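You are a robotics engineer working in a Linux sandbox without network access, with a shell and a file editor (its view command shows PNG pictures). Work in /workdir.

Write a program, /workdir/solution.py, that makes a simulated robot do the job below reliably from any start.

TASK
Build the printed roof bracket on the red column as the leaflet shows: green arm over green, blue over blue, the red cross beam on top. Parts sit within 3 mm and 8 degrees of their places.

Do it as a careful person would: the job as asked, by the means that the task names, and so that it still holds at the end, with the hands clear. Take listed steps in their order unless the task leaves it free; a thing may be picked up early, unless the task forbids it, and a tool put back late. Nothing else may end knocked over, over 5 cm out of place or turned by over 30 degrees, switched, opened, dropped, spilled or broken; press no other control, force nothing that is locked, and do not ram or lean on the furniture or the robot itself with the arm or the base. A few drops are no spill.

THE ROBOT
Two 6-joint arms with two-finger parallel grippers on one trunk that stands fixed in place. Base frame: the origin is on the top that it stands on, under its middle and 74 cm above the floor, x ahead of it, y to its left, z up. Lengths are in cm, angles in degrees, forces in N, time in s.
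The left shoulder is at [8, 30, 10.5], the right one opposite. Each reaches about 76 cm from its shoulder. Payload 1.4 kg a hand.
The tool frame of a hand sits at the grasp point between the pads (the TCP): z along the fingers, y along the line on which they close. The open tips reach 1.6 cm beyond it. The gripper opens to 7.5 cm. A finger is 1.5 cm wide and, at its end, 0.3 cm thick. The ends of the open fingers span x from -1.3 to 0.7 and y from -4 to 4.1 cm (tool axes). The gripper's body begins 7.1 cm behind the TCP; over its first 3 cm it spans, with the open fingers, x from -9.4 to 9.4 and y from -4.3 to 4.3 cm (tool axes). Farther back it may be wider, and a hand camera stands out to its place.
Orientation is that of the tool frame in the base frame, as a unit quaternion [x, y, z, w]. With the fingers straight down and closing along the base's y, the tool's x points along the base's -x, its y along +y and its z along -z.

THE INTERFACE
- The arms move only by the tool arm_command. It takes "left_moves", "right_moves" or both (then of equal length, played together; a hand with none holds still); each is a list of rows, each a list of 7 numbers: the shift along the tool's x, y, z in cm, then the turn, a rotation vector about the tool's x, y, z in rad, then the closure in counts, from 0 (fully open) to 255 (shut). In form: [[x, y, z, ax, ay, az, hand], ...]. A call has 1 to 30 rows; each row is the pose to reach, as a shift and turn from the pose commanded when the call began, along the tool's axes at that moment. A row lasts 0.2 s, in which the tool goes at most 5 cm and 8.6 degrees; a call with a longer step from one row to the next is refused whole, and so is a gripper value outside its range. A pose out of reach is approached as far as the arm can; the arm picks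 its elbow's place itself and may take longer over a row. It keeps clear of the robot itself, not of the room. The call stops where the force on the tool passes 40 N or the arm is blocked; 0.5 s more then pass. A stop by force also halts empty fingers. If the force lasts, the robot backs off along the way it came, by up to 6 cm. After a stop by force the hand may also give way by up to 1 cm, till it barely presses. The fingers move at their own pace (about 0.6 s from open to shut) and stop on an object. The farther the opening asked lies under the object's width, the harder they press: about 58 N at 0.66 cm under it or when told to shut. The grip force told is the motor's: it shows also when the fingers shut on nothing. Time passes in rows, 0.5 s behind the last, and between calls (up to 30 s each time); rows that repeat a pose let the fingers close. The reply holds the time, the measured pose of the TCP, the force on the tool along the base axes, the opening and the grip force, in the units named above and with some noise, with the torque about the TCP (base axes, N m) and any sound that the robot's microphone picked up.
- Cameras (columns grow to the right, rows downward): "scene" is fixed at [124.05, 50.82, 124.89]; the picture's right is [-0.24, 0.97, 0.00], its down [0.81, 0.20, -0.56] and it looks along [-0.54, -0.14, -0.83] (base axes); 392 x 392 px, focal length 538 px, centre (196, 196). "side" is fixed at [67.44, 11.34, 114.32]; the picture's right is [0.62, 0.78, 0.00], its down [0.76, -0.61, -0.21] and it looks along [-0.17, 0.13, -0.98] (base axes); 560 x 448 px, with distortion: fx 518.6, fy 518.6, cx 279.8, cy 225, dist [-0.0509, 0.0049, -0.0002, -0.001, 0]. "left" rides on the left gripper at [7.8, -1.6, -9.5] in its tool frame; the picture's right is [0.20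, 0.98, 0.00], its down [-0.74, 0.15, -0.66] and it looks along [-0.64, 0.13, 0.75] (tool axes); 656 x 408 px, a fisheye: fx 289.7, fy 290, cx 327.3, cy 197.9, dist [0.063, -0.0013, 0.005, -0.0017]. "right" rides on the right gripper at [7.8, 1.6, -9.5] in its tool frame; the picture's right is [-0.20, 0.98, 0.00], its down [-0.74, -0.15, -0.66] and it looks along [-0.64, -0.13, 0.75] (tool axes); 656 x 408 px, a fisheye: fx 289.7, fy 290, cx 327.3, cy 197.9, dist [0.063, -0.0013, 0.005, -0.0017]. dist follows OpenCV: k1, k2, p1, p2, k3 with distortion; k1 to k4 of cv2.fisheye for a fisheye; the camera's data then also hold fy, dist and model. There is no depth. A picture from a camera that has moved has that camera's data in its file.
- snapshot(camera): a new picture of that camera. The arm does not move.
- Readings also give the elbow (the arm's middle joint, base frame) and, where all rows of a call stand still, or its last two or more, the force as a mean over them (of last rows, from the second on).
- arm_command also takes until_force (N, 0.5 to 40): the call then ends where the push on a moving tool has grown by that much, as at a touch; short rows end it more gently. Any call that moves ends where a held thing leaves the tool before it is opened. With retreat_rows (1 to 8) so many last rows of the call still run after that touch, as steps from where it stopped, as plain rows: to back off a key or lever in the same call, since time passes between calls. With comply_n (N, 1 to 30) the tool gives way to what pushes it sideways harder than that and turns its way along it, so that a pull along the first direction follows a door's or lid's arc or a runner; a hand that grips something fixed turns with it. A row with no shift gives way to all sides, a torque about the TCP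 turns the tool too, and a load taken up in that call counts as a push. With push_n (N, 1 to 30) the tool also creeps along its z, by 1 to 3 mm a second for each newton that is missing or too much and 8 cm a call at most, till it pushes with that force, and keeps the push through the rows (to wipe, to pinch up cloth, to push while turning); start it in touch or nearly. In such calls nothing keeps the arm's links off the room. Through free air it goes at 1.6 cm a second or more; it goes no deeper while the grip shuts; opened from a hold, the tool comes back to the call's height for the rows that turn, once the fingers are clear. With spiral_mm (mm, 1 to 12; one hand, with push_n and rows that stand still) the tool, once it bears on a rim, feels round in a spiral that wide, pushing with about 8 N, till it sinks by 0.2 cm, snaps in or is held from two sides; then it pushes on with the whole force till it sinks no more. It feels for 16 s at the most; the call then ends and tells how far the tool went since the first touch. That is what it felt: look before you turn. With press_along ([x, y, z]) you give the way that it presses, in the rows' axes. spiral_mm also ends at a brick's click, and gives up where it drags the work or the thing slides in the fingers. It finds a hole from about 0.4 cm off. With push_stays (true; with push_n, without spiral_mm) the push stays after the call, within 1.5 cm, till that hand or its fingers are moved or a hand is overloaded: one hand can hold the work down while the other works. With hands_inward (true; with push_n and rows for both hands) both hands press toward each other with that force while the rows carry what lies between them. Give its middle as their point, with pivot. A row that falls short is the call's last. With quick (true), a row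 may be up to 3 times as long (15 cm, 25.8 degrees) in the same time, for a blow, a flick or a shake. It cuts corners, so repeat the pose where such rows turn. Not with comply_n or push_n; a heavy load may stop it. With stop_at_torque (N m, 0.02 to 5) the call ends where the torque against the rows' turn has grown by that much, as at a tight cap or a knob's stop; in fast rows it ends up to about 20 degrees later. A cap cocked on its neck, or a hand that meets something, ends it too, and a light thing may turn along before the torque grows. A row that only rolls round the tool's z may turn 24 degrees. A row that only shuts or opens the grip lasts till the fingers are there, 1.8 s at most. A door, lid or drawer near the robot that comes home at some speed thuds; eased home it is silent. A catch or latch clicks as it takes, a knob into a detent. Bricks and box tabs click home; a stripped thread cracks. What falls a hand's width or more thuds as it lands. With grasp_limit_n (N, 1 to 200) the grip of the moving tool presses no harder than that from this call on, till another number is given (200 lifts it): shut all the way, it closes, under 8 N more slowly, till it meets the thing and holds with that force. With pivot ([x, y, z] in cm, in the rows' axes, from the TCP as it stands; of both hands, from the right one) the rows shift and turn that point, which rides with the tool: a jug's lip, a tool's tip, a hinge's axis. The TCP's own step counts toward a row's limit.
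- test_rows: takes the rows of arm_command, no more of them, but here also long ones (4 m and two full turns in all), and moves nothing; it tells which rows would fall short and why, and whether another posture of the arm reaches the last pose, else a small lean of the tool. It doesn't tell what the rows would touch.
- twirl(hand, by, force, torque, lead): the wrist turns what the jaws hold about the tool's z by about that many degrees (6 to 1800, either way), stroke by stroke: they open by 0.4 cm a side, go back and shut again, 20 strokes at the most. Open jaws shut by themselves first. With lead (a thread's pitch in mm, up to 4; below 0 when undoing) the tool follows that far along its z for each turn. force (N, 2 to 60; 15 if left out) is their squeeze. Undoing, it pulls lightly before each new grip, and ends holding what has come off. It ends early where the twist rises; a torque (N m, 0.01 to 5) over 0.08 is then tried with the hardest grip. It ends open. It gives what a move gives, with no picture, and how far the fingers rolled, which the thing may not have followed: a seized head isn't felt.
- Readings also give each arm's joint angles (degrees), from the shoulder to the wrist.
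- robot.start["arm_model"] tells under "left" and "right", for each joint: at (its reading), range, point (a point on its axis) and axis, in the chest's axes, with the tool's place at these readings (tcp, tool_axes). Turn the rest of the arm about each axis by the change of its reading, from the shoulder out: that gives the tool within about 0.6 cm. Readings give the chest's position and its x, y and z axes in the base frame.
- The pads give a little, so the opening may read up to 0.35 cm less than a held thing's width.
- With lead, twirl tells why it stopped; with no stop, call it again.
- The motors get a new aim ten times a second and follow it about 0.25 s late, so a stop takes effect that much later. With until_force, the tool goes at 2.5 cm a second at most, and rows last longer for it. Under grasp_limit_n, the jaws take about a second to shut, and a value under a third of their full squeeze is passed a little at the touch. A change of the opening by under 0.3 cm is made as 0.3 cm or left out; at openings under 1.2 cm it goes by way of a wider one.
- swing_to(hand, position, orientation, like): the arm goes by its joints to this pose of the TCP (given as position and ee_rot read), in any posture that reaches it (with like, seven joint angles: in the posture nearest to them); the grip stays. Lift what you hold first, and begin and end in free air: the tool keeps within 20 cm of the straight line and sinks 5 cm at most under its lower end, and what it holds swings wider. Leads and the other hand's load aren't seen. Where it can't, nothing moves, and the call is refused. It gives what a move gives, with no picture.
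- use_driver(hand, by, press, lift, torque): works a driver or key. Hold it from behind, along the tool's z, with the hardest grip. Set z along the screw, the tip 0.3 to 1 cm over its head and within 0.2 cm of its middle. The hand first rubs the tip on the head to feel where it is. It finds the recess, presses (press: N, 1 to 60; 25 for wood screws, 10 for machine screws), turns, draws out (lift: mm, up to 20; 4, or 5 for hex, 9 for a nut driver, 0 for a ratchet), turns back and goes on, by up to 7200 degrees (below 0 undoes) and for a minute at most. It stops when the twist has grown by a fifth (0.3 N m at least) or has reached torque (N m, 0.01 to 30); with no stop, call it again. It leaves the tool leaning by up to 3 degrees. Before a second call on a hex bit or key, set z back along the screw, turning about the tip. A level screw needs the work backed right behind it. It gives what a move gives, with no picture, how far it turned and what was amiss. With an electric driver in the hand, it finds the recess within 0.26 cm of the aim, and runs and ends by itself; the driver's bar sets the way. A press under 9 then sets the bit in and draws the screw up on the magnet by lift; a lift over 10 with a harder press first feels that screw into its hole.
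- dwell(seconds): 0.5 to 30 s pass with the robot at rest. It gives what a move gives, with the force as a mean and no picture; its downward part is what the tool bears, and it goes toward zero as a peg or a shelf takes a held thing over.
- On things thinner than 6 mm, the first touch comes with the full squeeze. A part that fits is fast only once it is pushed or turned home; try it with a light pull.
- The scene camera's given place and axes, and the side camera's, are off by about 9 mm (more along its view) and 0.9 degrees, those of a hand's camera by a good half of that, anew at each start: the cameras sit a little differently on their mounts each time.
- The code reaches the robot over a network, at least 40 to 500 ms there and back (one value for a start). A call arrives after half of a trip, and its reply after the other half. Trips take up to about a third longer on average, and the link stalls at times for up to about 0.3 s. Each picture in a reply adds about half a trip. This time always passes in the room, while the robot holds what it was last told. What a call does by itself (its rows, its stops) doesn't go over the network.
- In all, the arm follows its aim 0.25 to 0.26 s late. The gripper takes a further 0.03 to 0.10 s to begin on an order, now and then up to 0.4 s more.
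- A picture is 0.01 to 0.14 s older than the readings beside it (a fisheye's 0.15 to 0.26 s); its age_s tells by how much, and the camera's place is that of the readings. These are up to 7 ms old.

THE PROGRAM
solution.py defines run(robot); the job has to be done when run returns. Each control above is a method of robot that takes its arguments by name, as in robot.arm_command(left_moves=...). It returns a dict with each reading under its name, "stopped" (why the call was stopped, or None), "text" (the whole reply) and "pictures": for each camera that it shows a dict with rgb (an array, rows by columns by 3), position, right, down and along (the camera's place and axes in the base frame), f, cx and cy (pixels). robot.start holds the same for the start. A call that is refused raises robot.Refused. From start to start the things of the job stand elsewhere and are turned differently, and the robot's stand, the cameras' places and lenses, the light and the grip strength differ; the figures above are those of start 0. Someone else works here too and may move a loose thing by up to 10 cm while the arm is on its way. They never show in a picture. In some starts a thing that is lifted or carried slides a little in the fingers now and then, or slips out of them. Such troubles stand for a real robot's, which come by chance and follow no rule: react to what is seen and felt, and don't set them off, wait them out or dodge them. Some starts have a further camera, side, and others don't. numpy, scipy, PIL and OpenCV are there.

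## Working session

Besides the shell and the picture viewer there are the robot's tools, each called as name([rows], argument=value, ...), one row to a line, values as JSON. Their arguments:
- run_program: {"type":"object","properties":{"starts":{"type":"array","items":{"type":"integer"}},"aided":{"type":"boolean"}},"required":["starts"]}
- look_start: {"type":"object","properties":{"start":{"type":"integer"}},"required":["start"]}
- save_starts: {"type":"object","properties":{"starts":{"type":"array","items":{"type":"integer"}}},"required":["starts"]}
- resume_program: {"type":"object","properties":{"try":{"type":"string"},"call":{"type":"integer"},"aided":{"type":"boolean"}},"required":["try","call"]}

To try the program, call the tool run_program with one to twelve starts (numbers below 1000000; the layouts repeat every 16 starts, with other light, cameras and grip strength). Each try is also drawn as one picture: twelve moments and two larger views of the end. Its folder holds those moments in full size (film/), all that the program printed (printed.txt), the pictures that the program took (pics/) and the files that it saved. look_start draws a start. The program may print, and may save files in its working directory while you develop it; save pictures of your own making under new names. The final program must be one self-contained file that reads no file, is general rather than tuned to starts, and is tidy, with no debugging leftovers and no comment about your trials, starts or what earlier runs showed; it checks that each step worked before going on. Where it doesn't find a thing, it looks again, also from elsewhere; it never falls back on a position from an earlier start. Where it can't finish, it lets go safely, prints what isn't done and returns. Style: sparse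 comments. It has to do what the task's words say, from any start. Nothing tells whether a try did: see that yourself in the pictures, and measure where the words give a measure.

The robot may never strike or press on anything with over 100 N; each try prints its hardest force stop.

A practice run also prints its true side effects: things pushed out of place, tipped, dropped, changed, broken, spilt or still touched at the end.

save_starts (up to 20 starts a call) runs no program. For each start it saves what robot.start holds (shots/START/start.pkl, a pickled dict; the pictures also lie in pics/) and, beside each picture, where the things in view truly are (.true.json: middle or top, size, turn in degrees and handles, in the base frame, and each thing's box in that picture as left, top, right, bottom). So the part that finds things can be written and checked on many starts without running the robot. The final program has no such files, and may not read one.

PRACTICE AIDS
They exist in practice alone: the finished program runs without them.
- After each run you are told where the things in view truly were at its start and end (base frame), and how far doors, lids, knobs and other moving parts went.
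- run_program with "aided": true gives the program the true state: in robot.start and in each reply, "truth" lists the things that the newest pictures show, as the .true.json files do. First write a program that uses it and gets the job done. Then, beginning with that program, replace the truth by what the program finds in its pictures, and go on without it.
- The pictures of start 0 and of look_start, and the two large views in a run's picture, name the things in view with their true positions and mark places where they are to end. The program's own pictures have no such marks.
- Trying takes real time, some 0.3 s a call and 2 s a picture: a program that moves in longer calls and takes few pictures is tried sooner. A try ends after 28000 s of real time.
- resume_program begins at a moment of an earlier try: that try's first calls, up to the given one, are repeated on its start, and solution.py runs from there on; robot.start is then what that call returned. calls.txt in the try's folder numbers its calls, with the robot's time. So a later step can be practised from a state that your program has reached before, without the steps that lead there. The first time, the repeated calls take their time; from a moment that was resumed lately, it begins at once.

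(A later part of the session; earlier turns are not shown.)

View /workdir/w/mos_scene0.png

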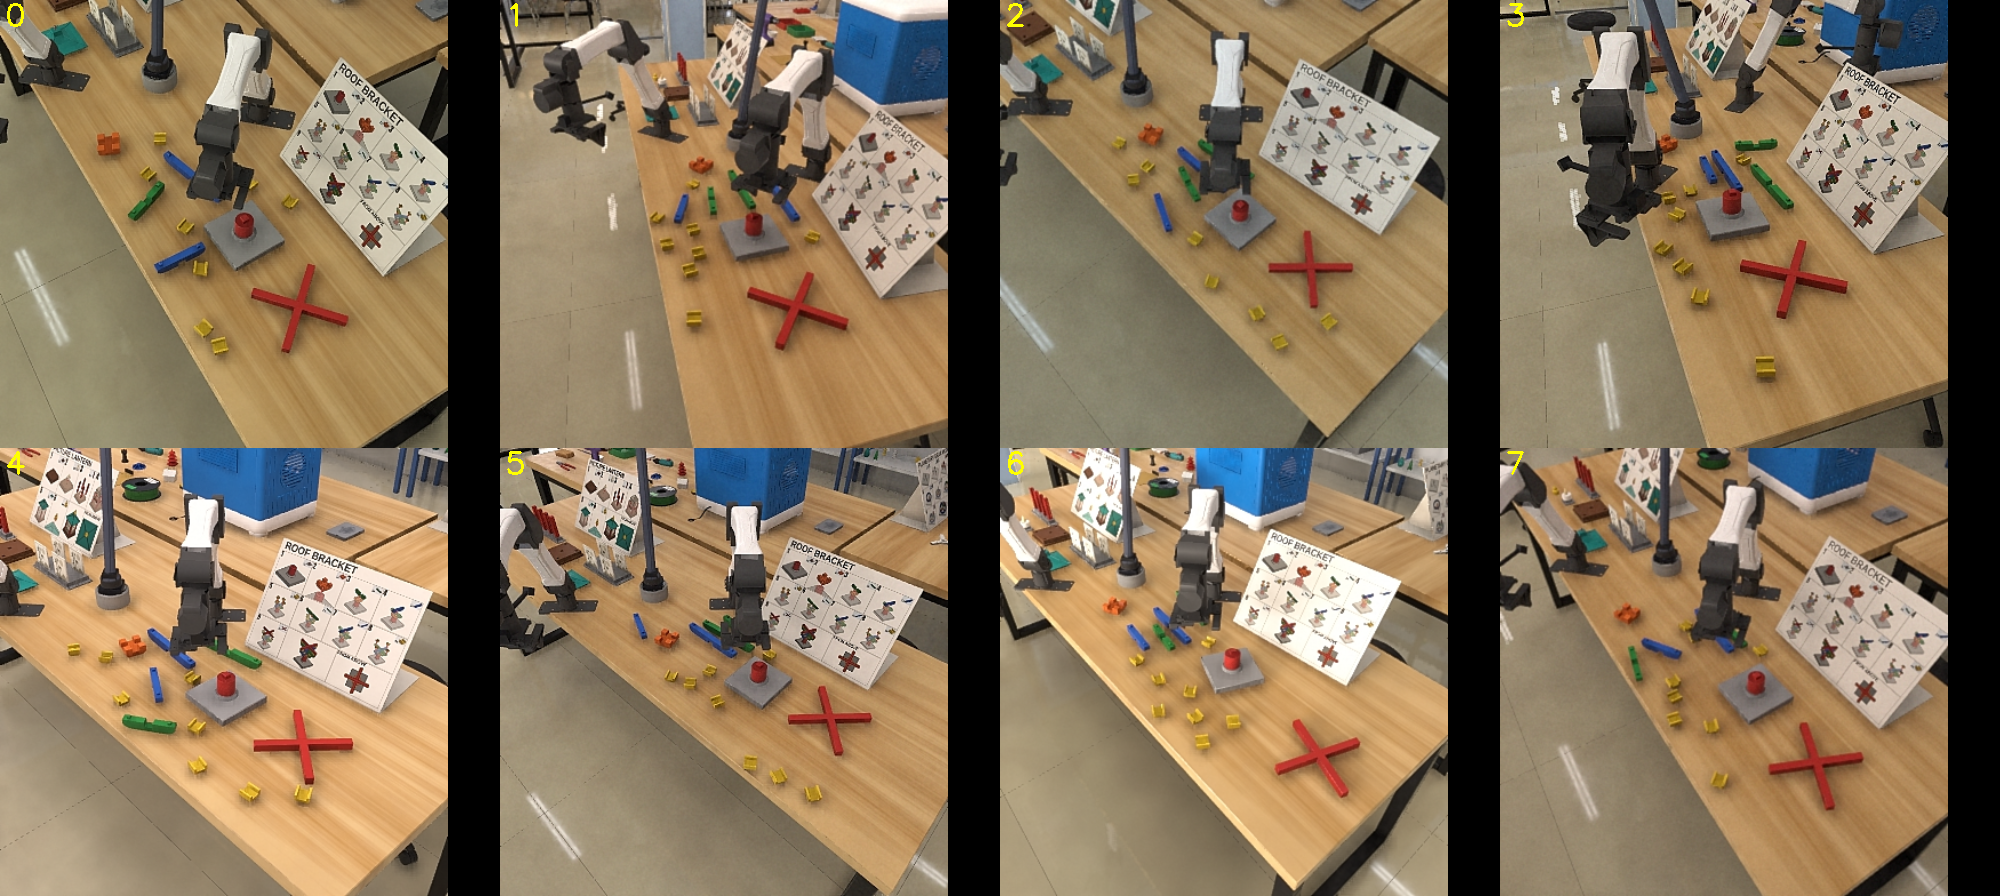

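View /workdir/w/mos_scene1.png

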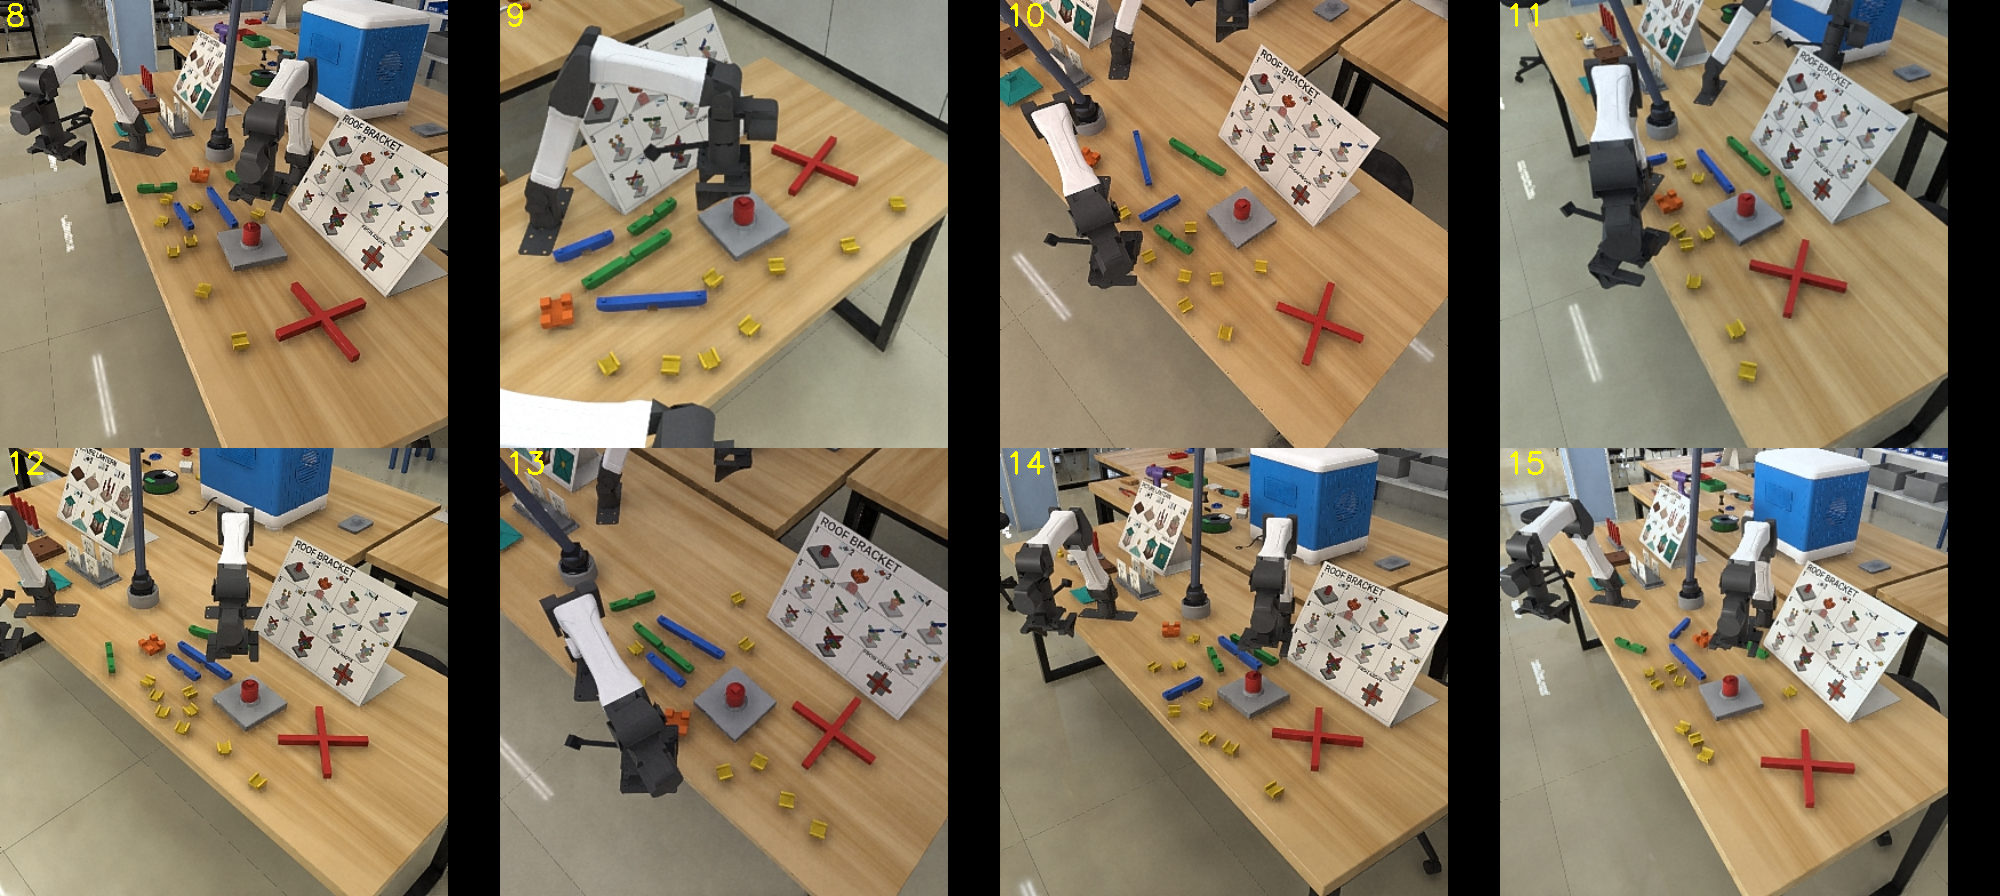

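```bash
cd /workdir; cat > w/plot.py <<'E'
import pickle, json, glob, numpy as np, cv2
col={'bearing':(0,200,230),'cap':(0,120,255),'column':(130,130,130),'cross':(0,0,220),'leaflet':(0,0,0)}
ims=[]
for s in range(16):
    th={}
    for f in glob.glob(f'shots/{s}/pics/*.true.json'):
        for t in json.load(open(f))['things']:
            th[(t['name'],tuple(t['centre']))]=t
    im=np.full((480,500,3),255,np.uint8)
    sg=1 if [t for t in th.values() if t['name']=='column base'][0]['centre'][1]>0 else -1
    def P(x,y): return (int(round((x+15)*4.6)),int(round(480-(y+(20 if sg>0 else 85))*4.6)))
    n=0
    for t in th.values():
        nm=t['name'];c=col.get(nm.split()[0]) or ((0,160,0) if 'green' in nm else (255,0,0))
        a=np.radians(t['yaw']);R=np.array([[np.cos(a),-np.sin(a)],[np.sin(a),np.cos(a)]])
        sx,sy=t['size'][:2]
        boxes=[(sx,sy)] if nm!='cross beam' else [(sx,1.8),(1.8,sy)]
        for sx,sy in boxes:
            pts=[P(*(np.array(t['centre'][:2])+R@[i*sx/2,j*sy/2])) for i,j in[(-1,-1),(1,-1),(1,1),(-1,1)]]
            cv2.polylines(im,[np.array(pts)],True,c,1 if nm=='leaflet' else 2)
        cv2.line(im,P(*t['centre'][:2]),P(*(np.array(t['centre'][:2])+R@[2,0])),(0,0,0),1)
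        n+=1
    cv2.circle(im,P(6,30*sg),20,(0,0,0),2);cv2.circle(im,P(0,0),20,(0,0,0),1)
    for r in (20,40,60,70): cv2.circle(im,P(6,30*sg),int(r*4.6),(200,200,200),1)
    cv2.putText(im,f'{s} n={n}',(5,25),0,1,(0,0,0),2)
    cv2.rectangle(im,(0,0),(499,479),(0,0,0))
    ims.append(im)
for p in range(2):
    cv2.imwrite(f'w/plot{p}.png',np.vstack([np.hstack(ims[p*8+i*4:p*8+i*4+4]) for i in range(2)]))
E
python3 w/plot.py; grep -e column -e leaflet -e cross w/ov.txt; python3 -c "
import cv2
im=cv2.imread('shots/4/pics/000_scene.png');print(im.shape)
cv2.imwrite('w/a.png',cv2.resize(im[70:240,210:392],None,fx=6,fy=6,interpolation=cv2.INTER_CUBIC))"
```

```text
   column base [45.7, 35.3, 4.1] [14.0, 14.0, 8.2] 47.0 0
   cross beam [61.1, 51.3, 1.0] [21.6, 21.6, 2.0] 85.0 0
   leaflet [27.0, 60.3, 13.3] [42.0, 19.3, 26.5] 46.0 0
   column base [44.8, 28.0, 4.1] [14.0, 14.0, 8.2] 48.0 0
   cross beam [61.5, 46.6, 1.0] [21.6, 21.6, 2.0] 95.0 0
   leaflet [27.1, 54.7, 13.3] [42.0, 19.3, 26.5] 41.0 0
   column base [45.7, 33.9, 4.1] [14.0, 14.0, 8.2] 45.0 0
   cross beam [59.9, 52.3, 1.0] [21.6, 21.6, 2.0] 93.0 0
   leaflet [28.1, 61.1, 13.3] [42.0, 19.3, 26.5] 51.0 0
   column base [32.6, -34.5, 4.1] [14.0, 14.0, 8.2] -47.0 0
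   cross beam [52.6, -47.3, 1.0] [21.6, 21.6, 2.0] 9.0 0
   leaflet [56.5, -10.9, 13.3] [42.0, 19.3, 26.5] -43.0 0
   column base [45.1, 35.8, 4.1] [14.0, 14.0, 8.2] 43.0 0
   cross beam [60.7, 53.3, 1.0] [21.6, 21.6, 2.0] 94.0 0
   leaflet [27.7, 62.0, 13.3] [42.0, 19.3, 26.5] 50.0 0
   column base [45.6, 34.1, 4.1] [14.0, 14.0, 8.2] 46.0 0
   cross beam [59.4, 51.6, 1.0] [21.6, 21.6, 2.0] 90.0 0
   leaflet [27.5, 56.7, 13.3] [42.0, 19.3, 26.5] 45.0 0
   column base [44.9, 39.4, 4.1] [14.0, 14.0, 8.2] 23.0 0
   cross beam [71.9, 61.2, 1.0] [21.6, 21.6, 2.0] 27.0 0
   leaflet [26.5, 60.6, 13.3] [42.0, 19.3, 26.5] 51.0 0
   column base [48.7, 39.4, 4.1] [14.0, 14.0, 8.2] 46.0 0
   cross beam [65.8, 56.3, 1.0] [21.6, 21.6, 2.0] 21.0 0
   leaflet [31.1, 62.5, 13.3] [42.0, 19.3, 26.5] 45.0 0
   column base [45.3, 28.1, 4.1] [14.0, 14.0, 8.2] 40.0 0
   cross beam [61.9, 49.9, 1.0] [21.6, 21.6, 2.0] 48.0 0
   leaflet [28.2, 52.8, 13.3] [42.0, 19.3, 26.5] 47.0 0
   column base [48.1, 30.7, 4.1] [14.0, 14.0, 8.2] 40.0 0
   cross beam [63.4, 50.3, 1.0] [21.6, 21.6, 2.0] -28.0 0
   leaflet [28.6, 54.3, 13.3] [42.0, 19.3, 26.5] 50.0 0
   column base [47.6, -33.8, 4.1] [14.0, 14.0, 8.2] -142.0 0
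   cross beam [66.2, -63.1, 1.0] [21.6, 21.6, 2.0] 68.0 0
   column base [35.7, -30.5, 4.1] [14.0, 14.0, 8.2] -38.0 0
   cross beam [51.6, -45.3, 1.0] [21.6, 21.6, 2.0] 0.0 0
   leaflet [49.0, -3.8, 13.3] [42.0, 19.3, 26.5] -46.0 0
   column base [46.8, 33.9, 4.1] [14.0, 14.0, 8.2] 40.0 0
   cross beam [59.4, 51.6, 1.0] [21.6, 21.6, 2.0] 90.0 0
   leaflet [24.8, 55.9, 13.3] [42.0, 19.3, 26.5] 41.0 0
   column base [40.9, -43.1, 4.1] [14.0, 14.0, 8.2] -49.0 0
   cross beam [62.7, -51.6, 1.0] [21.6, 21.6, 2.0] 47.0 0
   column base [45.6, 26.9, 4.1] [14.0, 14.0, 8.2] 48.0 0
   cross beam [60.3, 44.6, 1.0] [21.6, 21.6, 2.0] 91.0 0
   leaflet [31.1, 53.5, 13.3] [42.0, 19.3, 26.5] 46.0 0
   column base [49.2, 29.6, 4.1] [14.0, 14.0, 8.2] 38.0 0
   cross beam [67.4, 53.4, 1.0] [21.6, 21.6, 2.0] -79.0 0
   leaflet [28.2, 54.1, 13.3] [42.0, 19.3, 26.5] 44.0 0
(392, 392, 3)
```

View /workdir/w/plot0.png

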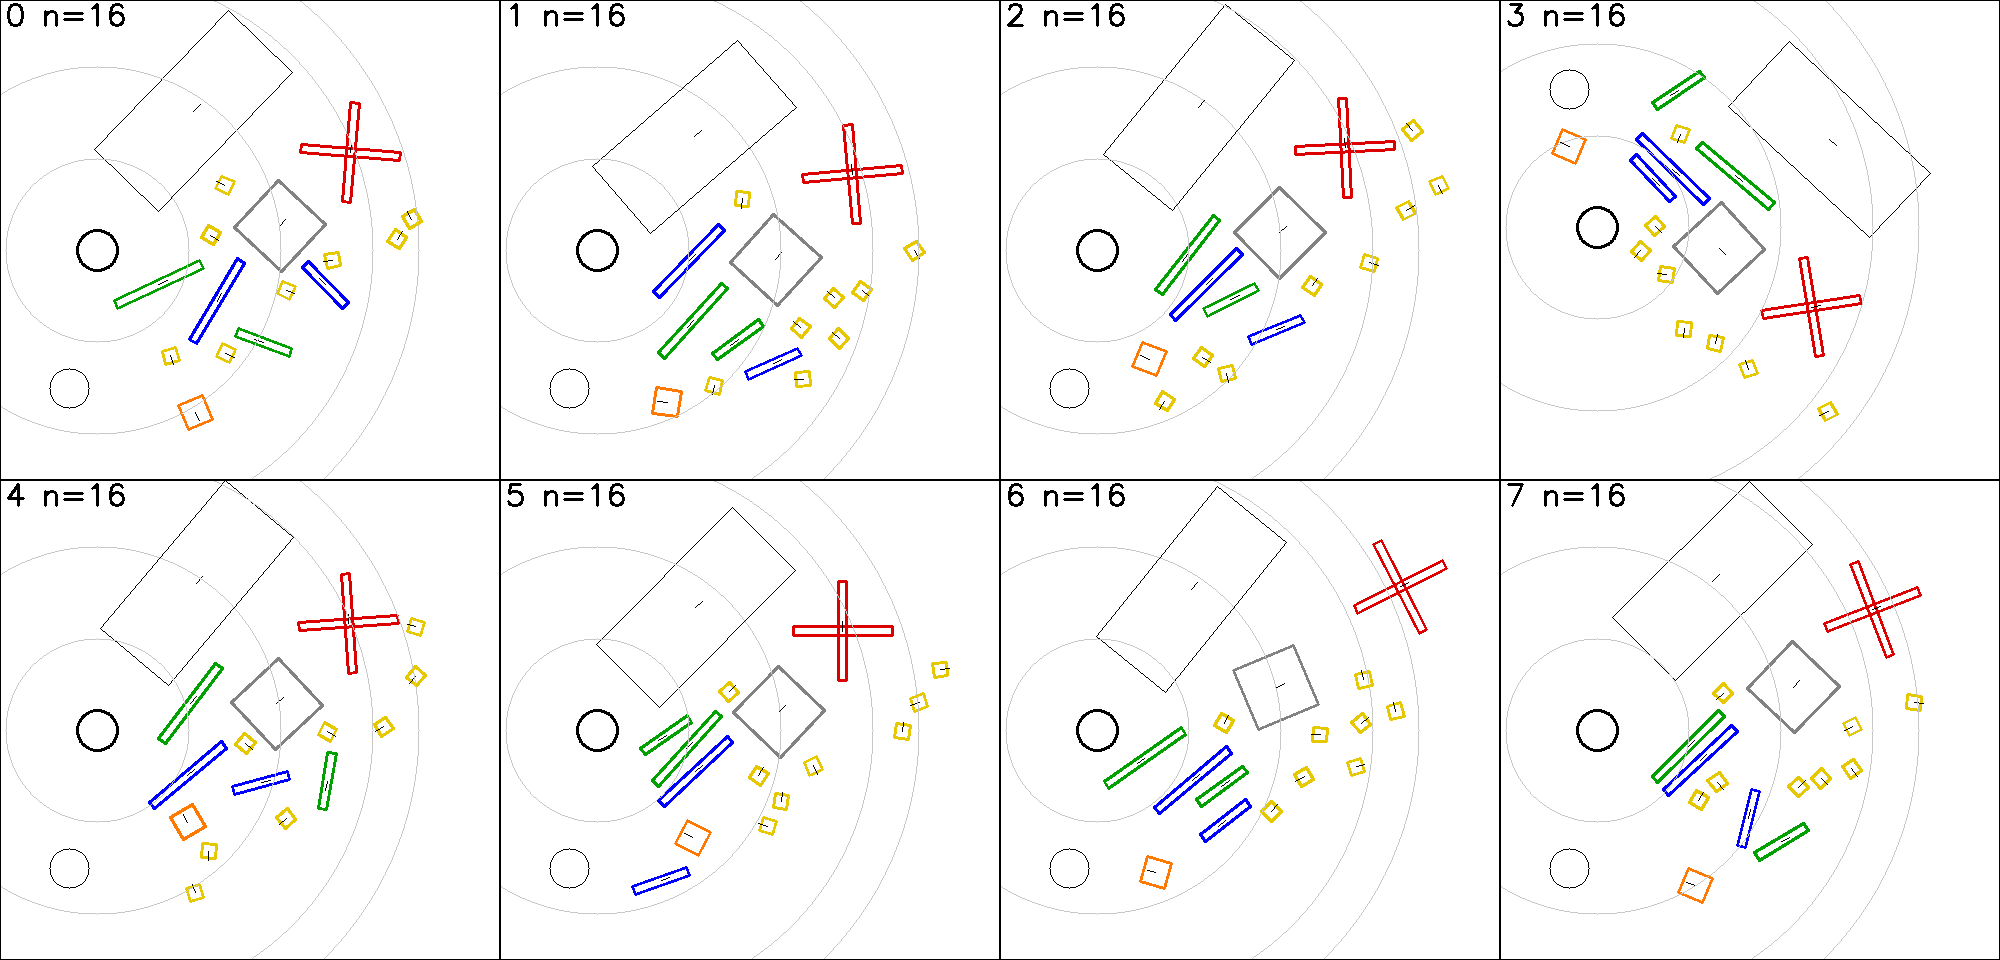

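View /workdir/w/plot1.png

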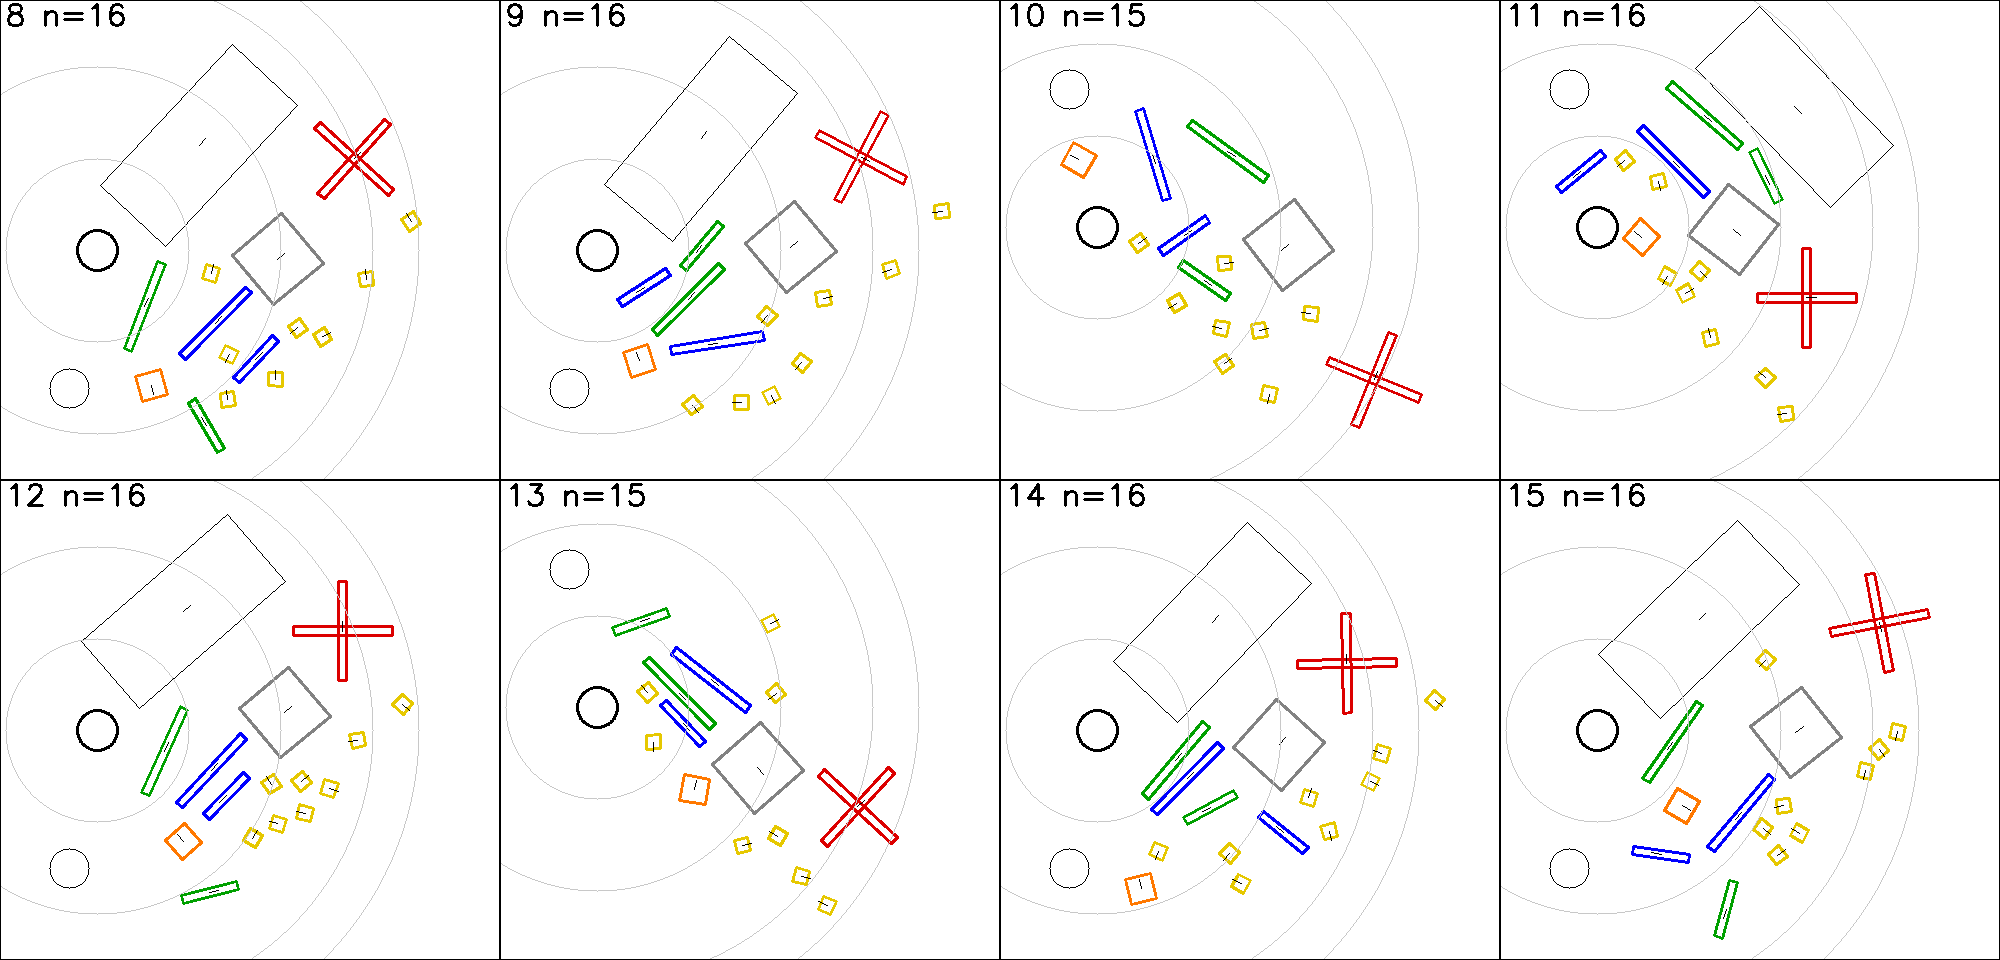

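```bash
cd /workdir; cat > w/lib0.py <<'E'
import numpy as np, pickle, time
from scipy.spatial.transform import Rotation as Rot
def ori(yaw=0,tilt=0,roll=0):
    R0=np.diag([-1.,1,-1])
    return Rot.from_euler('z',yaw,degrees=True).as_matrix()@Rot.from_euler('y',-tilt,degrees=True).as_matrix()@R0@Rot.from_euler('z',roll,degrees=True).as_matrix()
LOG=[]
def log(tag,r,extra=None):
    LOG.append((tag,r,extra)); return r
def dump(): pickle.dump(LOG,open('log.pkl','wb'))
def swing(robot,h,p,R):
    t=time.time()
    r=robot.swing_to(hand=h,position=[float(v) for v in p],orientation=[float(v) for v in Rot.from_matrix(R).as_quat()])
    print('swing',p,round(time.time()-t,2),r[h+'_position'],r[h+'_joint angles'],r['stopped'],r['time_s'])
    return log('swing',r,(p,R))
def snap(robot,c):
    t=time.time()
    r=robot.snapshot(camera=c); print('snap',round(time.time()-t,2),r['time_s'])
    return log('snap',r)
E
cat w/lib0.py > solution.py; cat >> solution.py <<'E'
def run(robot):
    print([m for m in dir(robot) if not m.startswith('_')])
    t=time.time()
    r=log('cmd',robot.arm_command(left_moves=[[0,0,-3*i,0,0,0,0] for i in range(1,5)]))
    print(time.time()-t, r.keys(), list(r['pictures'])); print(r['text'])
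    print(r.get('truth'))
    r=robot.test_rows(left_moves=[[-30,0,0,0,0,0,0]]); print(r)
    r=swing(robot,'left',[42,36,24],ori(100,20)); print(r['text'])
    r=snap(robot,'left'); print(r['text'], r.keys())
    swing(robot,'left',[36,40,22],ori(125,25)); snap(robot,'left')
    swing(robot,'left',[42,46,20],ori(125,25)); snap(robot,'left')
    swing(robot,'left',[30,36,22],ori(125,25)); snap(robot,'left')
    r=log('dwell',robot.dwell(seconds=1)); print(r['text'])
    dump()
E
```

```text
(no output)
```

run_program(starts=[0], aided=true)

```text
start 0: the program crashed; ended at 2 s after 3 calls; force stops 0; side effects: none; picture: runs/003_start0/film.png
truly, at the start (base frame, cm): column base middle [45.7, 35.3, 4.1], turned 47.0 degrees; cap block middle [27.4, -5.2, 1.5], turned -67.0 degrees; short green arm middle [42.2, 10.0, 1.6], turned 160.0 degrees; short blue arm middle [55.7, 22.5, 1.6], turned 134.0 degrees; bearing block middle [22.0, 7.1, 1.1], turned -74.0 degrees; bearing block middle [34.0, 7.7, 1.1], turned -26.0 degrees; bearing block middle [47.1, 21.4, 1.1], turned -22.0 degrees; bearing block middle [30.7, 33.3, 1.1], turned -31.0 degrees; long green arm middle [19.4, 22.6, 1.6], turned 25.0 degrees; long blue arm middle [32.1, 19.0, 1.6], turned 59.0 degrees; bearing block middle [57.2, 27.9, 1.1], turned -170.0 degrees; bearing block middle [33.8, 44.2, 1.1], turned 157.0 degrees; bearing block middle [74.4, 36.8, 1.1], turned 119.0 degrees; bearing block middle [71.3, 32.4, 1.1], turned 58.0 degrees; cross beam middle [61.1, 51.3, 1.0], turned 85.0 degrees; leaflet middle [27.0, 60.3, 13.3], turned 46.0 degrees
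truly, at the end (base frame, cm): column base middle [45.7, 35.3, 4.1], turned 47.0 degrees; cap block middle [27.4, -5.2, 1.5], turned -67.0 degrees; short green arm middle [42.2, 10.0, 1.6], turned 160.0 degrees; short blue arm middle [55.7, 22.5, 1.6], turned 134.0 degrees; bearing block middle [22.0, 7.1, 1.1], turned -74.0 degrees; bearing block middle [34.0, 7.7, 1.1], turned -26.0 degrees; bearing block middle [47.1, 21.4, 1.1], turned -22.0 degrees; bearing block middle [30.7, 33.3, 1.1], turned -31.0 degrees; long green arm middle [19.4, 22.6, 1.6], turned 25.0 degrees; long blue arm middle [32.1, 19.0, 1.6], turned 59.0 degrees; bearing block middle [57.2, 27.9, 1.1], turned -170.0 degrees; bearing block middle [33.8, 44.2, 1.1], turned 157.0 degrees; bearing block middle [74.4, 36.8, 1.1], turned 119.0 degrees; bearing block middle [71.3, 32.4, 1.1], turned 58.0 degrees; cross beam middle [61.1, 51.3, 1.0], turned 85.0 degrees; leaflet middle [27.0, 60.3, 13.3], turned 46.0 degrees
[0.0, 3.1]}, {'name': 'short blue arm', 'centre': [55.7, 22.5, 1.6], 'size': [12.4, 1.8, 3.1], 'yaw': 134.0, 'tilt': 0, 'foot_top_z': [0.0, 3.1]}, {'name': 'bearing block', 'centre': [22.0, 7.1, 1.1], 'size': [3.0, 3.0, 2.1], 'yaw': -74.0, 'tilt': 0, 'foot_top_z': [0.0, 2.1]}, {'name': 'bearing block', 'centre': [34.0, 7.7, 1.1], 'size': [3.0, 3.0, 2.1], 'yaw': -26.0, 'tilt': 0, 'foot_top_z': [0.0, 2.1]}, {'name': 'bearing block', 'centre': [47.1, 21.4, 1.1], 'size': [3.0, 3.0, 2.1], 'yaw': -22.0, 'tilt': 0, 'foot_top_z': [0.0, 2.1]}, {'name': 'bearing block', 'centre': [30.7, 33.3, 1.1], 'size': [3.0, 3.0, 2.1], 'yaw': -31.0, 'tilt': 0, 'foot_top_z': [0.0, 2.1]}, {'name': 'long green arm', 'centre': [19.4, 22.6, 1.6], 'size': [20.4, 1.8, 3.1], 'yaw': 25.0, 'tilt': 0, 'foot_top_z':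 [0.0, 3.1]}, {'name': 'long blue arm', 'centre': [32.1, 19.0, 1.6], 'size': [20.4, 1.8, 3.1], 'yaw': 59.0, 'tilt': 0, 'foot_top_z': [0.0, 3.1]}, {'name': 'bearing block', 'centre': [57.2, 27.9, 1.1], 'size': [3.0, 3.0, 2.1], 'yaw': -170.0, 'tilt': 0, 'foot_top_z': [0.0, 2.1]}, {'name': 'bearing block', 'centre': [33.8, 44.2, 1.1], 'size': [3.0, 3.0, 2.1], 'yaw': 157.0, 'tilt': 0, 'foot_top_z': [0.0, 2.1]}, {'name': 'bearing block', 'centre': [74.4, 36.8, 1.1], 'size': [3.0, 3.0, 2.1], 'yaw': 119.0, 'tilt': 0, 'foot_top_z': [0.0, 2.1]}, {'name': 'bearing block', 'centre': [71.3, 32.4, 1.1], 'size': [3.0, 3.0, 2.1], 'yaw': 58.0, 'tilt': 0, 'foot_top_z': [0.0, 2.1]}, {'name': 'cross beam', 'centre': [61.1, 51.3, 1.0], 'size': [21.6, 21.6, 2.0], 'yaw': 85.0, 'tilt': 0, 'foot_top_z': [0.0, 2.0]}, {'name': 'leaflet', 'centre': [27.0, 60.3, 13.3], 'size': [42.0, 19.3, 26.5], 'yaw': 46.0, 'tilt': 0, 'foot_top_z': [0.0, 26.5]}], 'pictures': {}}
Traceback (most recent call last):
  File "solution.py", line 26, in run
    r=swing(robot,'left',[42,36,24],ori(100,20)); print(r['text'])
  File "solution.py", line 12, in swing
    r=robot.swing_to(hand=h,position=[float(v) for v in p],orientation=[float(v) for v in Rot.from_matrix(R).as_quat()])
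Refused: it found no way there; nothing moved
```

```bash
cd /workdir; ls -R runs/003_start0 | head -40; cat runs/003_start0/calls.txt; cut -c1-600 runs/003_start0/printed.txt
```

```text
runs/003_start0:
calls.txt
film
film.png
pics
printed.txt
solution.py

runs/003_start0/film:
00_0s.png
01_0s.png
02_0s.png
03_0s.png
04_0s.png
05_0s.png
06_2s.png
07_2s.png
08_2s.png
09_2s.png
10_2s.png
11_2s.png

runs/003_start0/pics:
000_left.json
000_left.png
000_right.json
000_right.png
000_scene.json
000_scene.png
000_side.json
000_side.png
1 1.1 s arm_command
2 1.4 s test_rows
['Refused', 'start']
0.5998117923736572 dict_keys(['stopped', 'text', 'time_s', 'left_position', 'left_ee_rot', 'left_wrist_force', 'left_torque', 'left_finger_gap', 'left_grasp_force', 'left_joint angles', 'left_elbow', 'left hand out of reach, approached as far as the arm can', 'right_position', 'right_ee_rot', 'right_wrist_force', 'right_torque', 'right_finger_gap', 'right_grasp_force', 'right_joint angles', 'right_elbow', "left joints allow a turn about the tool's z of", 'chest position', 'chest axes', 'truth', 'pictures']) []
time_s: 1.1
left_position: [39.75, 29.71, 15.08]
left_ee_rot: [-0.001, 1.0, -0.002, -0.003]
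left_wrist_force: [-1.5, 0.0, -0.2]
left_torque: [-0.03, -0.04, 0.0]
left_finger_gap: 7.51
left_grasp_force: 0.1
left_joint angles: [0.3, 25.9, 0.0, 66.9, 87.6, 89.8, 0.4]
left_elbow: [19.51, 29.89, 34.28]
left hand out of reach, approached as far as the arm can: row 2 (row 2: joint 4 at its end (1 is at the shoulder); short by 2.5 cm and 0.0 degrees)
right_position: [39.46, -29.71, 12.23]
right_ee_rot: [0.001, 1.0, 0.001, -0.021]
right_wrist_force: [0.9, -0.1, -0.3]
right_torque: [-0.01, -0.02, -0.01]
right_finger_gap: 7.51
right_grasp_force: 0.1
right_joint angles: [0.3, 26.4, 0.0, 73.0, 83.0, 89.8, 0.4]
right_elbow: [19.7, -29.91, 34.2]
left joints allow a turn about the tool's z of: [120.0, -120.0]
chest position: [-0.0, -0.0, 10.49]
chest axes: [[1.0, 0.0, 0.0], [0.0, 1.0, 0.0], [0.0, 0.0, 1.0]]
[{'name': 'column base', 'centre': [45.7, 35.3, 4.1], 'size': [14.0, 14.0, 8.2], 'yaw': 47.0, 'tilt': 0, 'foot_top_z': [0.0, 8.3]}, {'name': 'cap block', 'centre': [27.4, -5.2, 1.5], 'size': [5.6, 5.6, 3.0], 'yaw': -67.0, 'tilt': 0, 'foot_top_z': [0.0, 3.0]}, {'name': 'short green arm', 'centre': [42.2, 10.0, 1.6], 'size': [12.4, 1.8, 3.1], 'yaw': 160.0, 'tilt': 0, 'foot_top_z': [0.0, 3.1]}, {'name': 'short blue arm', 'centre': [55.7, 22.5, 1.6], 'size': [12.4, 1.8, 3.1], 'yaw': 134.0, 'tilt': 0, 'foot_top_z': [0.0, 3.1]}, {'name': 'bearing block', 'centre': [22.0, 7.1, 1.1], 'size': [3.0, 3.0
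{'stopped': None, 'text': 'left hand would fall short: row 1 (row 1: joint 4 at its end (1 is at the shoulder); short by 29.6 cm and 0.0 degrees; no clear posture reaches the last pose from here)', 'left hand would fall short': 'row 1 (row 1: joint 4 at its end (1 is at the shoulder); short by 29.6 cm and 0.0 degrees; no clear posture reaches the last pose from here)', 'truth': [{'name': 'column base', 'centre': [45.7, 35.3, 4.1], 'size': [14.0, 14.0, 8.2], 'yaw': 47.0, 'tilt': 0, 'foot_top_z': [0.0, 8.3]}, {'name': 'cap block', 'centre': [27.4, -5.2, 1.5], 'size': [5.6, 5.6, 3.0], 'yaw': -67.
Traceback (most recent call last):
  File "solution.py", line 26, in run
    r=swing(robot,'left',[42,36,24],ori(100,20)); print(r['text'])
  File "solution.py", line 12, in swing
    r=robot.swing_to(hand=h,position=[float(v) for v in p],orientation=[float(v) for v in Rot.from_matrix(R).as_quat()])
Refused: it found no way there; nothing moved
```

```bash
cd /workdir; cat > w/km.py <<'E'
import pickle, numpy as np
from scipy.spatial.transform import Rotation as Rot
np.set_printoptions(precision=3,suppress=True,linewidth=160)
for s in [0,1,3,10]:
  d=pickle.load(open(f'shots/{s}/start.pkl','rb'))
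  for h in ['left','right']:
    m=d['arm_model'][h]
    at=np.array(m['at']);P=np.array(m['point']);A=np.array(m['axis'])
    ref=np.array([0,0,0,90,90,90,0.])
    R=np.eye(3);t=np.zeros(3);out=[]
    for i in range(7):
        if i==2: continue
        out.append((R@P[i]+t,R@A[i]))
        Ri=Rot.from_rotvec(A[i]/np.linalg.norm(A[i])*np.radians(ref[i]-at[i])).as_matrix()
        t=R@(P[i]-Ri@P[i])+t;R=R@Ri
    print(s,h,m['range'])
    for o in out: print('  ',*o)
    print('  tcp',R@np.array(m['tcp'])+t,(R@np.array(m['tool_axes']).T).T.ravel())
    p=d['pictures'][h];Rt=Rot.from_quat(d[h+'_ee_rot']).as_matrix()
    print('  cam',Rt.T@(p['position']-d[h+'_position']),Rt.T@p['right'],Rt.T@p['down'],Rt.T@p['along'],p['f'],p['fy'],p['cx'],p['cy'],p['dist'])
E
python3 w/km.py
```

```text
0 left [[-148.0, 173.0], [-88.0, 118.0], [0.0, 0.0], [2.0, 175.0], [-88.0, 88.0], [2.0, 178.0], [-118.0, 118.0]]
   [ 6.   30.   -4.09] [ 0.  0. -1.]
   [ 8. 30.  0.] [0. 1. 0.]
   [ 7.997 29.996 26.402] [0. 1. 0.]
   [32.491 29.999 32.407] [0. 1. 0.]
   [36.445 29.998 25.002] [ 1. -0. -0.]
   [32.492 29.997 21.476] [0. 0. 1.]
  tcp [28.089 29.997  8.371] [-1.  0.  0.  0.  1. -0. -0. -0. -1.]
  cam [ 7.757 -1.794 -9.558] [0.203 0.979 0.002] [-0.738  0.154 -0.658] [-0.644  0.132  0.753] 289.7 290.0 327.3 197.9 [ 0.063 -0.001  0.005 -0.002]
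0 right [[-148.0, 173.0], [-88.0, 118.0], [0.0, 0.0], [2.0, 175.0], [-88.0, 88.0], [2.0, 178.0], [-118.0, 118.0]]
   [  6.   -30.    -4.09] [0. 0. 1.]
   [  8.    -30.001   0.   ] [-0.  1.  0.]
   [  7.996 -29.997  26.408] [-0.  1.  0.]
   [ 32.495 -29.997  32.409] [-0.  1.  0.]
   [ 36.446 -29.998  25.007] [-1. -0. -0.]
   [ 32.499 -29.995  21.48 ] [ 0.  0. -1.]
  tcp [ 28.099 -29.994   8.375] [-1. -0. -0. -0.  1. -0.  0.  0. -1.]
  cam [ 7.907  1.644 -9.443] [-0.202  0.979 -0.   ] [-0.738 -0.152 -0.657] [-0.644 -0.133  0.754] 289.7 290.0 327.3 197.9 [ 0.063 -0.001  0.005 -0.002]
1 left [[-148.0, 173.0], [-88.0, 118.0], [0.0, 0.0], [2.0, 175.0], [-88.0, 88.0], [2.0, 178.0], [-118.0, 118.0]]
   [ 6.   30.   -4.09] [ 0.  0. -1.]
   [ 8.    29.993 -0.   ] [-0.  1.  0.]
   [ 8.    29.999 26.406] [-0.  1.  0.]
   [32.495 29.996 32.402] [-0.  1.  0.]
   [36.451 30.001 25.003] [1. 0. 0.]
   [32.504 29.997 21.469] [-0.  0.  1.]
  tcp [28.104 30.002  8.37 ] [-1.  0. -0.  0.  1. -0.  0. -0. -1.]
  cam [ 7.752 -1.839 -9.569] [0.202 0.979 0.   ] [-0.738  0.153 -0.657] [-0.643  0.133  0.754] 289.7 290.0 327.3 197.9 [ 0.063 -0.001  0.005 -0.002]
1 right [[-148.0, 173.0], [-88.0, 118.0], [0.0, 0.0], [2.0, 175.0], [-88.0, 88.0], [2.0, 178.0], [-118.0, 118.0]]
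   [  6.   -30.    -4.09] [0. 0. 1.]
   [  8.    -29.994   0.   ] [0. 1. 0.]
   [  8.    -29.995  26.408] [ 0.  1. -0.]
   [ 32.494 -30.001  32.41 ] [0. 1. 0.]
   [ 36.45  -30.007  25.011] [-1.  0. -0.]
   [ 32.5   -30.002  21.475] [ 0. -0. -1.]
  tcp [ 28.101 -30.007   8.379] [-1.  0. -0.  0.  1. -0.  0. -0. -1.]
  cam [ 7.916  1.658 -9.425] [-0.203  0.979  0.001] [-0.738 -0.153 -0.657] [-0.643 -0.134  0.754] 289.7 290.0 327.3 197.9 [ 0.063 -0.001  0.005 -0.002]
3 left [[-148.0, 173.0], [-88.0, 118.0], [0.0, 0.0], [2.0, 175.0], [-88.0, 88.0], [2.0, 178.0], [-118.0, 118.0]]
   [ 6.   30.   -4.09] [ 0.  0. -1.]
   [ 8.    29.994  0.   ] [-0.  1.  0.]
   [ 7.996 29.993 26.402] [-0.  1.  0.]
   [32.501 29.999 32.398] [-0.  1.  0.]
   [36.447 30.005 25.004] [ 1.  0. -0.]
   [32.503 29.998 21.475] [ 0. -0.  1.]
  tcp [28.099 30.007  8.371] [-1. -0.  0. -0.  1.  0. -0.  0. -1.]
  cam [ 7.733 -1.849 -9.61 ] [ 0.204  0.979 -0.   ] [-0.738  0.154 -0.657] [-0.643  0.134  0.754] 289.7 290.0 327.3 197.9 [ 0.063 -0.001  0.005 -0.002]
3 right [[-148.0, 173.0], [-88.0, 118.0], [0.0, 0.0], [2.0, 175.0], [-88.0, 88.0], [2.0, 178.0], [-118.0, 118.0]]
   [  6.   -30.    -4.09] [0. 0. 1.]
   [  8.004 -29.995   0.   ] [0. 1. 0.]
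   [  7.992 -29.997  26.404] [0. 1. 0.]
   [ 32.495 -30.003  32.401] [0. 1. 0.]
   [ 36.45  -29.998  25.005] [-1.  0. -0.]
   [ 32.504 -29.999  21.47 ] [ 0. -0. -1.]
  tcp [ 28.097 -29.996   8.375] [-1.  0. -0.  0.  1. -0.  0. -0. -1.]
  cam [ 7.882  1.676 -9.429] [-0.202  0.979  0.002] [-0.738 -0.151 -0.657] [-0.643 -0.134  0.754] 289.7 290.0 327.3 197.9 [ 0.063 -0.001  0.005 -0.002]
10 left [[-148.0, 173.0], [-88.0, 118.0], [0.0, 0.0], [2.0, 175.0], [-88.0, 88.0], [2.0, 178.0], [-118.0, 118.0]]
   [ 6.   30.   -4.09] [ 0.  0. -1.]
   [ 8.    29.993  0.   ] [0. 1. 0.]
   [ 8.001 29.998 26.405] [ 0.  1. -0.]
   [32.497 30.    32.406] [ 0.  1. -0.]
   [36.446 29.995 25.009] [ 1. -0.  0.]
   [32.5   30.001 21.473] [-0.  0.  1.]
  tcp [28.095 30.004  8.373] [-1.  0. -0.  0.  1. -0.  0. -0. -1.]
  cam [ 7.733 -1.809 -9.6  ] [ 0.201  0.98  -0.002] [-0.74   0.151 -0.655] [-0.642  0.133  0.755] 289.7 290.0 327.3 197.9 [ 0.063 -0.001  0.005 -0.002]
10 right [[-148.0, 173.0], [-88.0, 118.0], [0.0, 0.0], [2.0, 175.0], [-88.0, 88.0], [2.0, 178.0], [-118.0, 118.0]]
   [  6.   -30.    -4.09] [0. 0. 1.]
   [  7.996 -29.998   0.   ] [0. 1. 0.]
   [  7.998 -29.997  26.407] [ 0.  1. -0.]
   [ 32.504 -29.993  32.404] [0. 1. 0.]
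   [ 36.449 -30.     25.01 ] [-1. -0. -0.]
   [ 32.508 -29.999  21.474] [ 0.  0. -1.]
  tcp [ 28.103 -29.995   8.377] [-1. -0. -0. -0.  1.  0.  0.  0. -1.]
  cam [ 7.894  1.646 -9.447] [-0.204  0.979 -0.001] [-0.739 -0.154 -0.655] [-0.642 -0.133  0.755] 289.7 290.0 327.3 197.9 [ 0.063 -0.001  0.005 -0.002]
```

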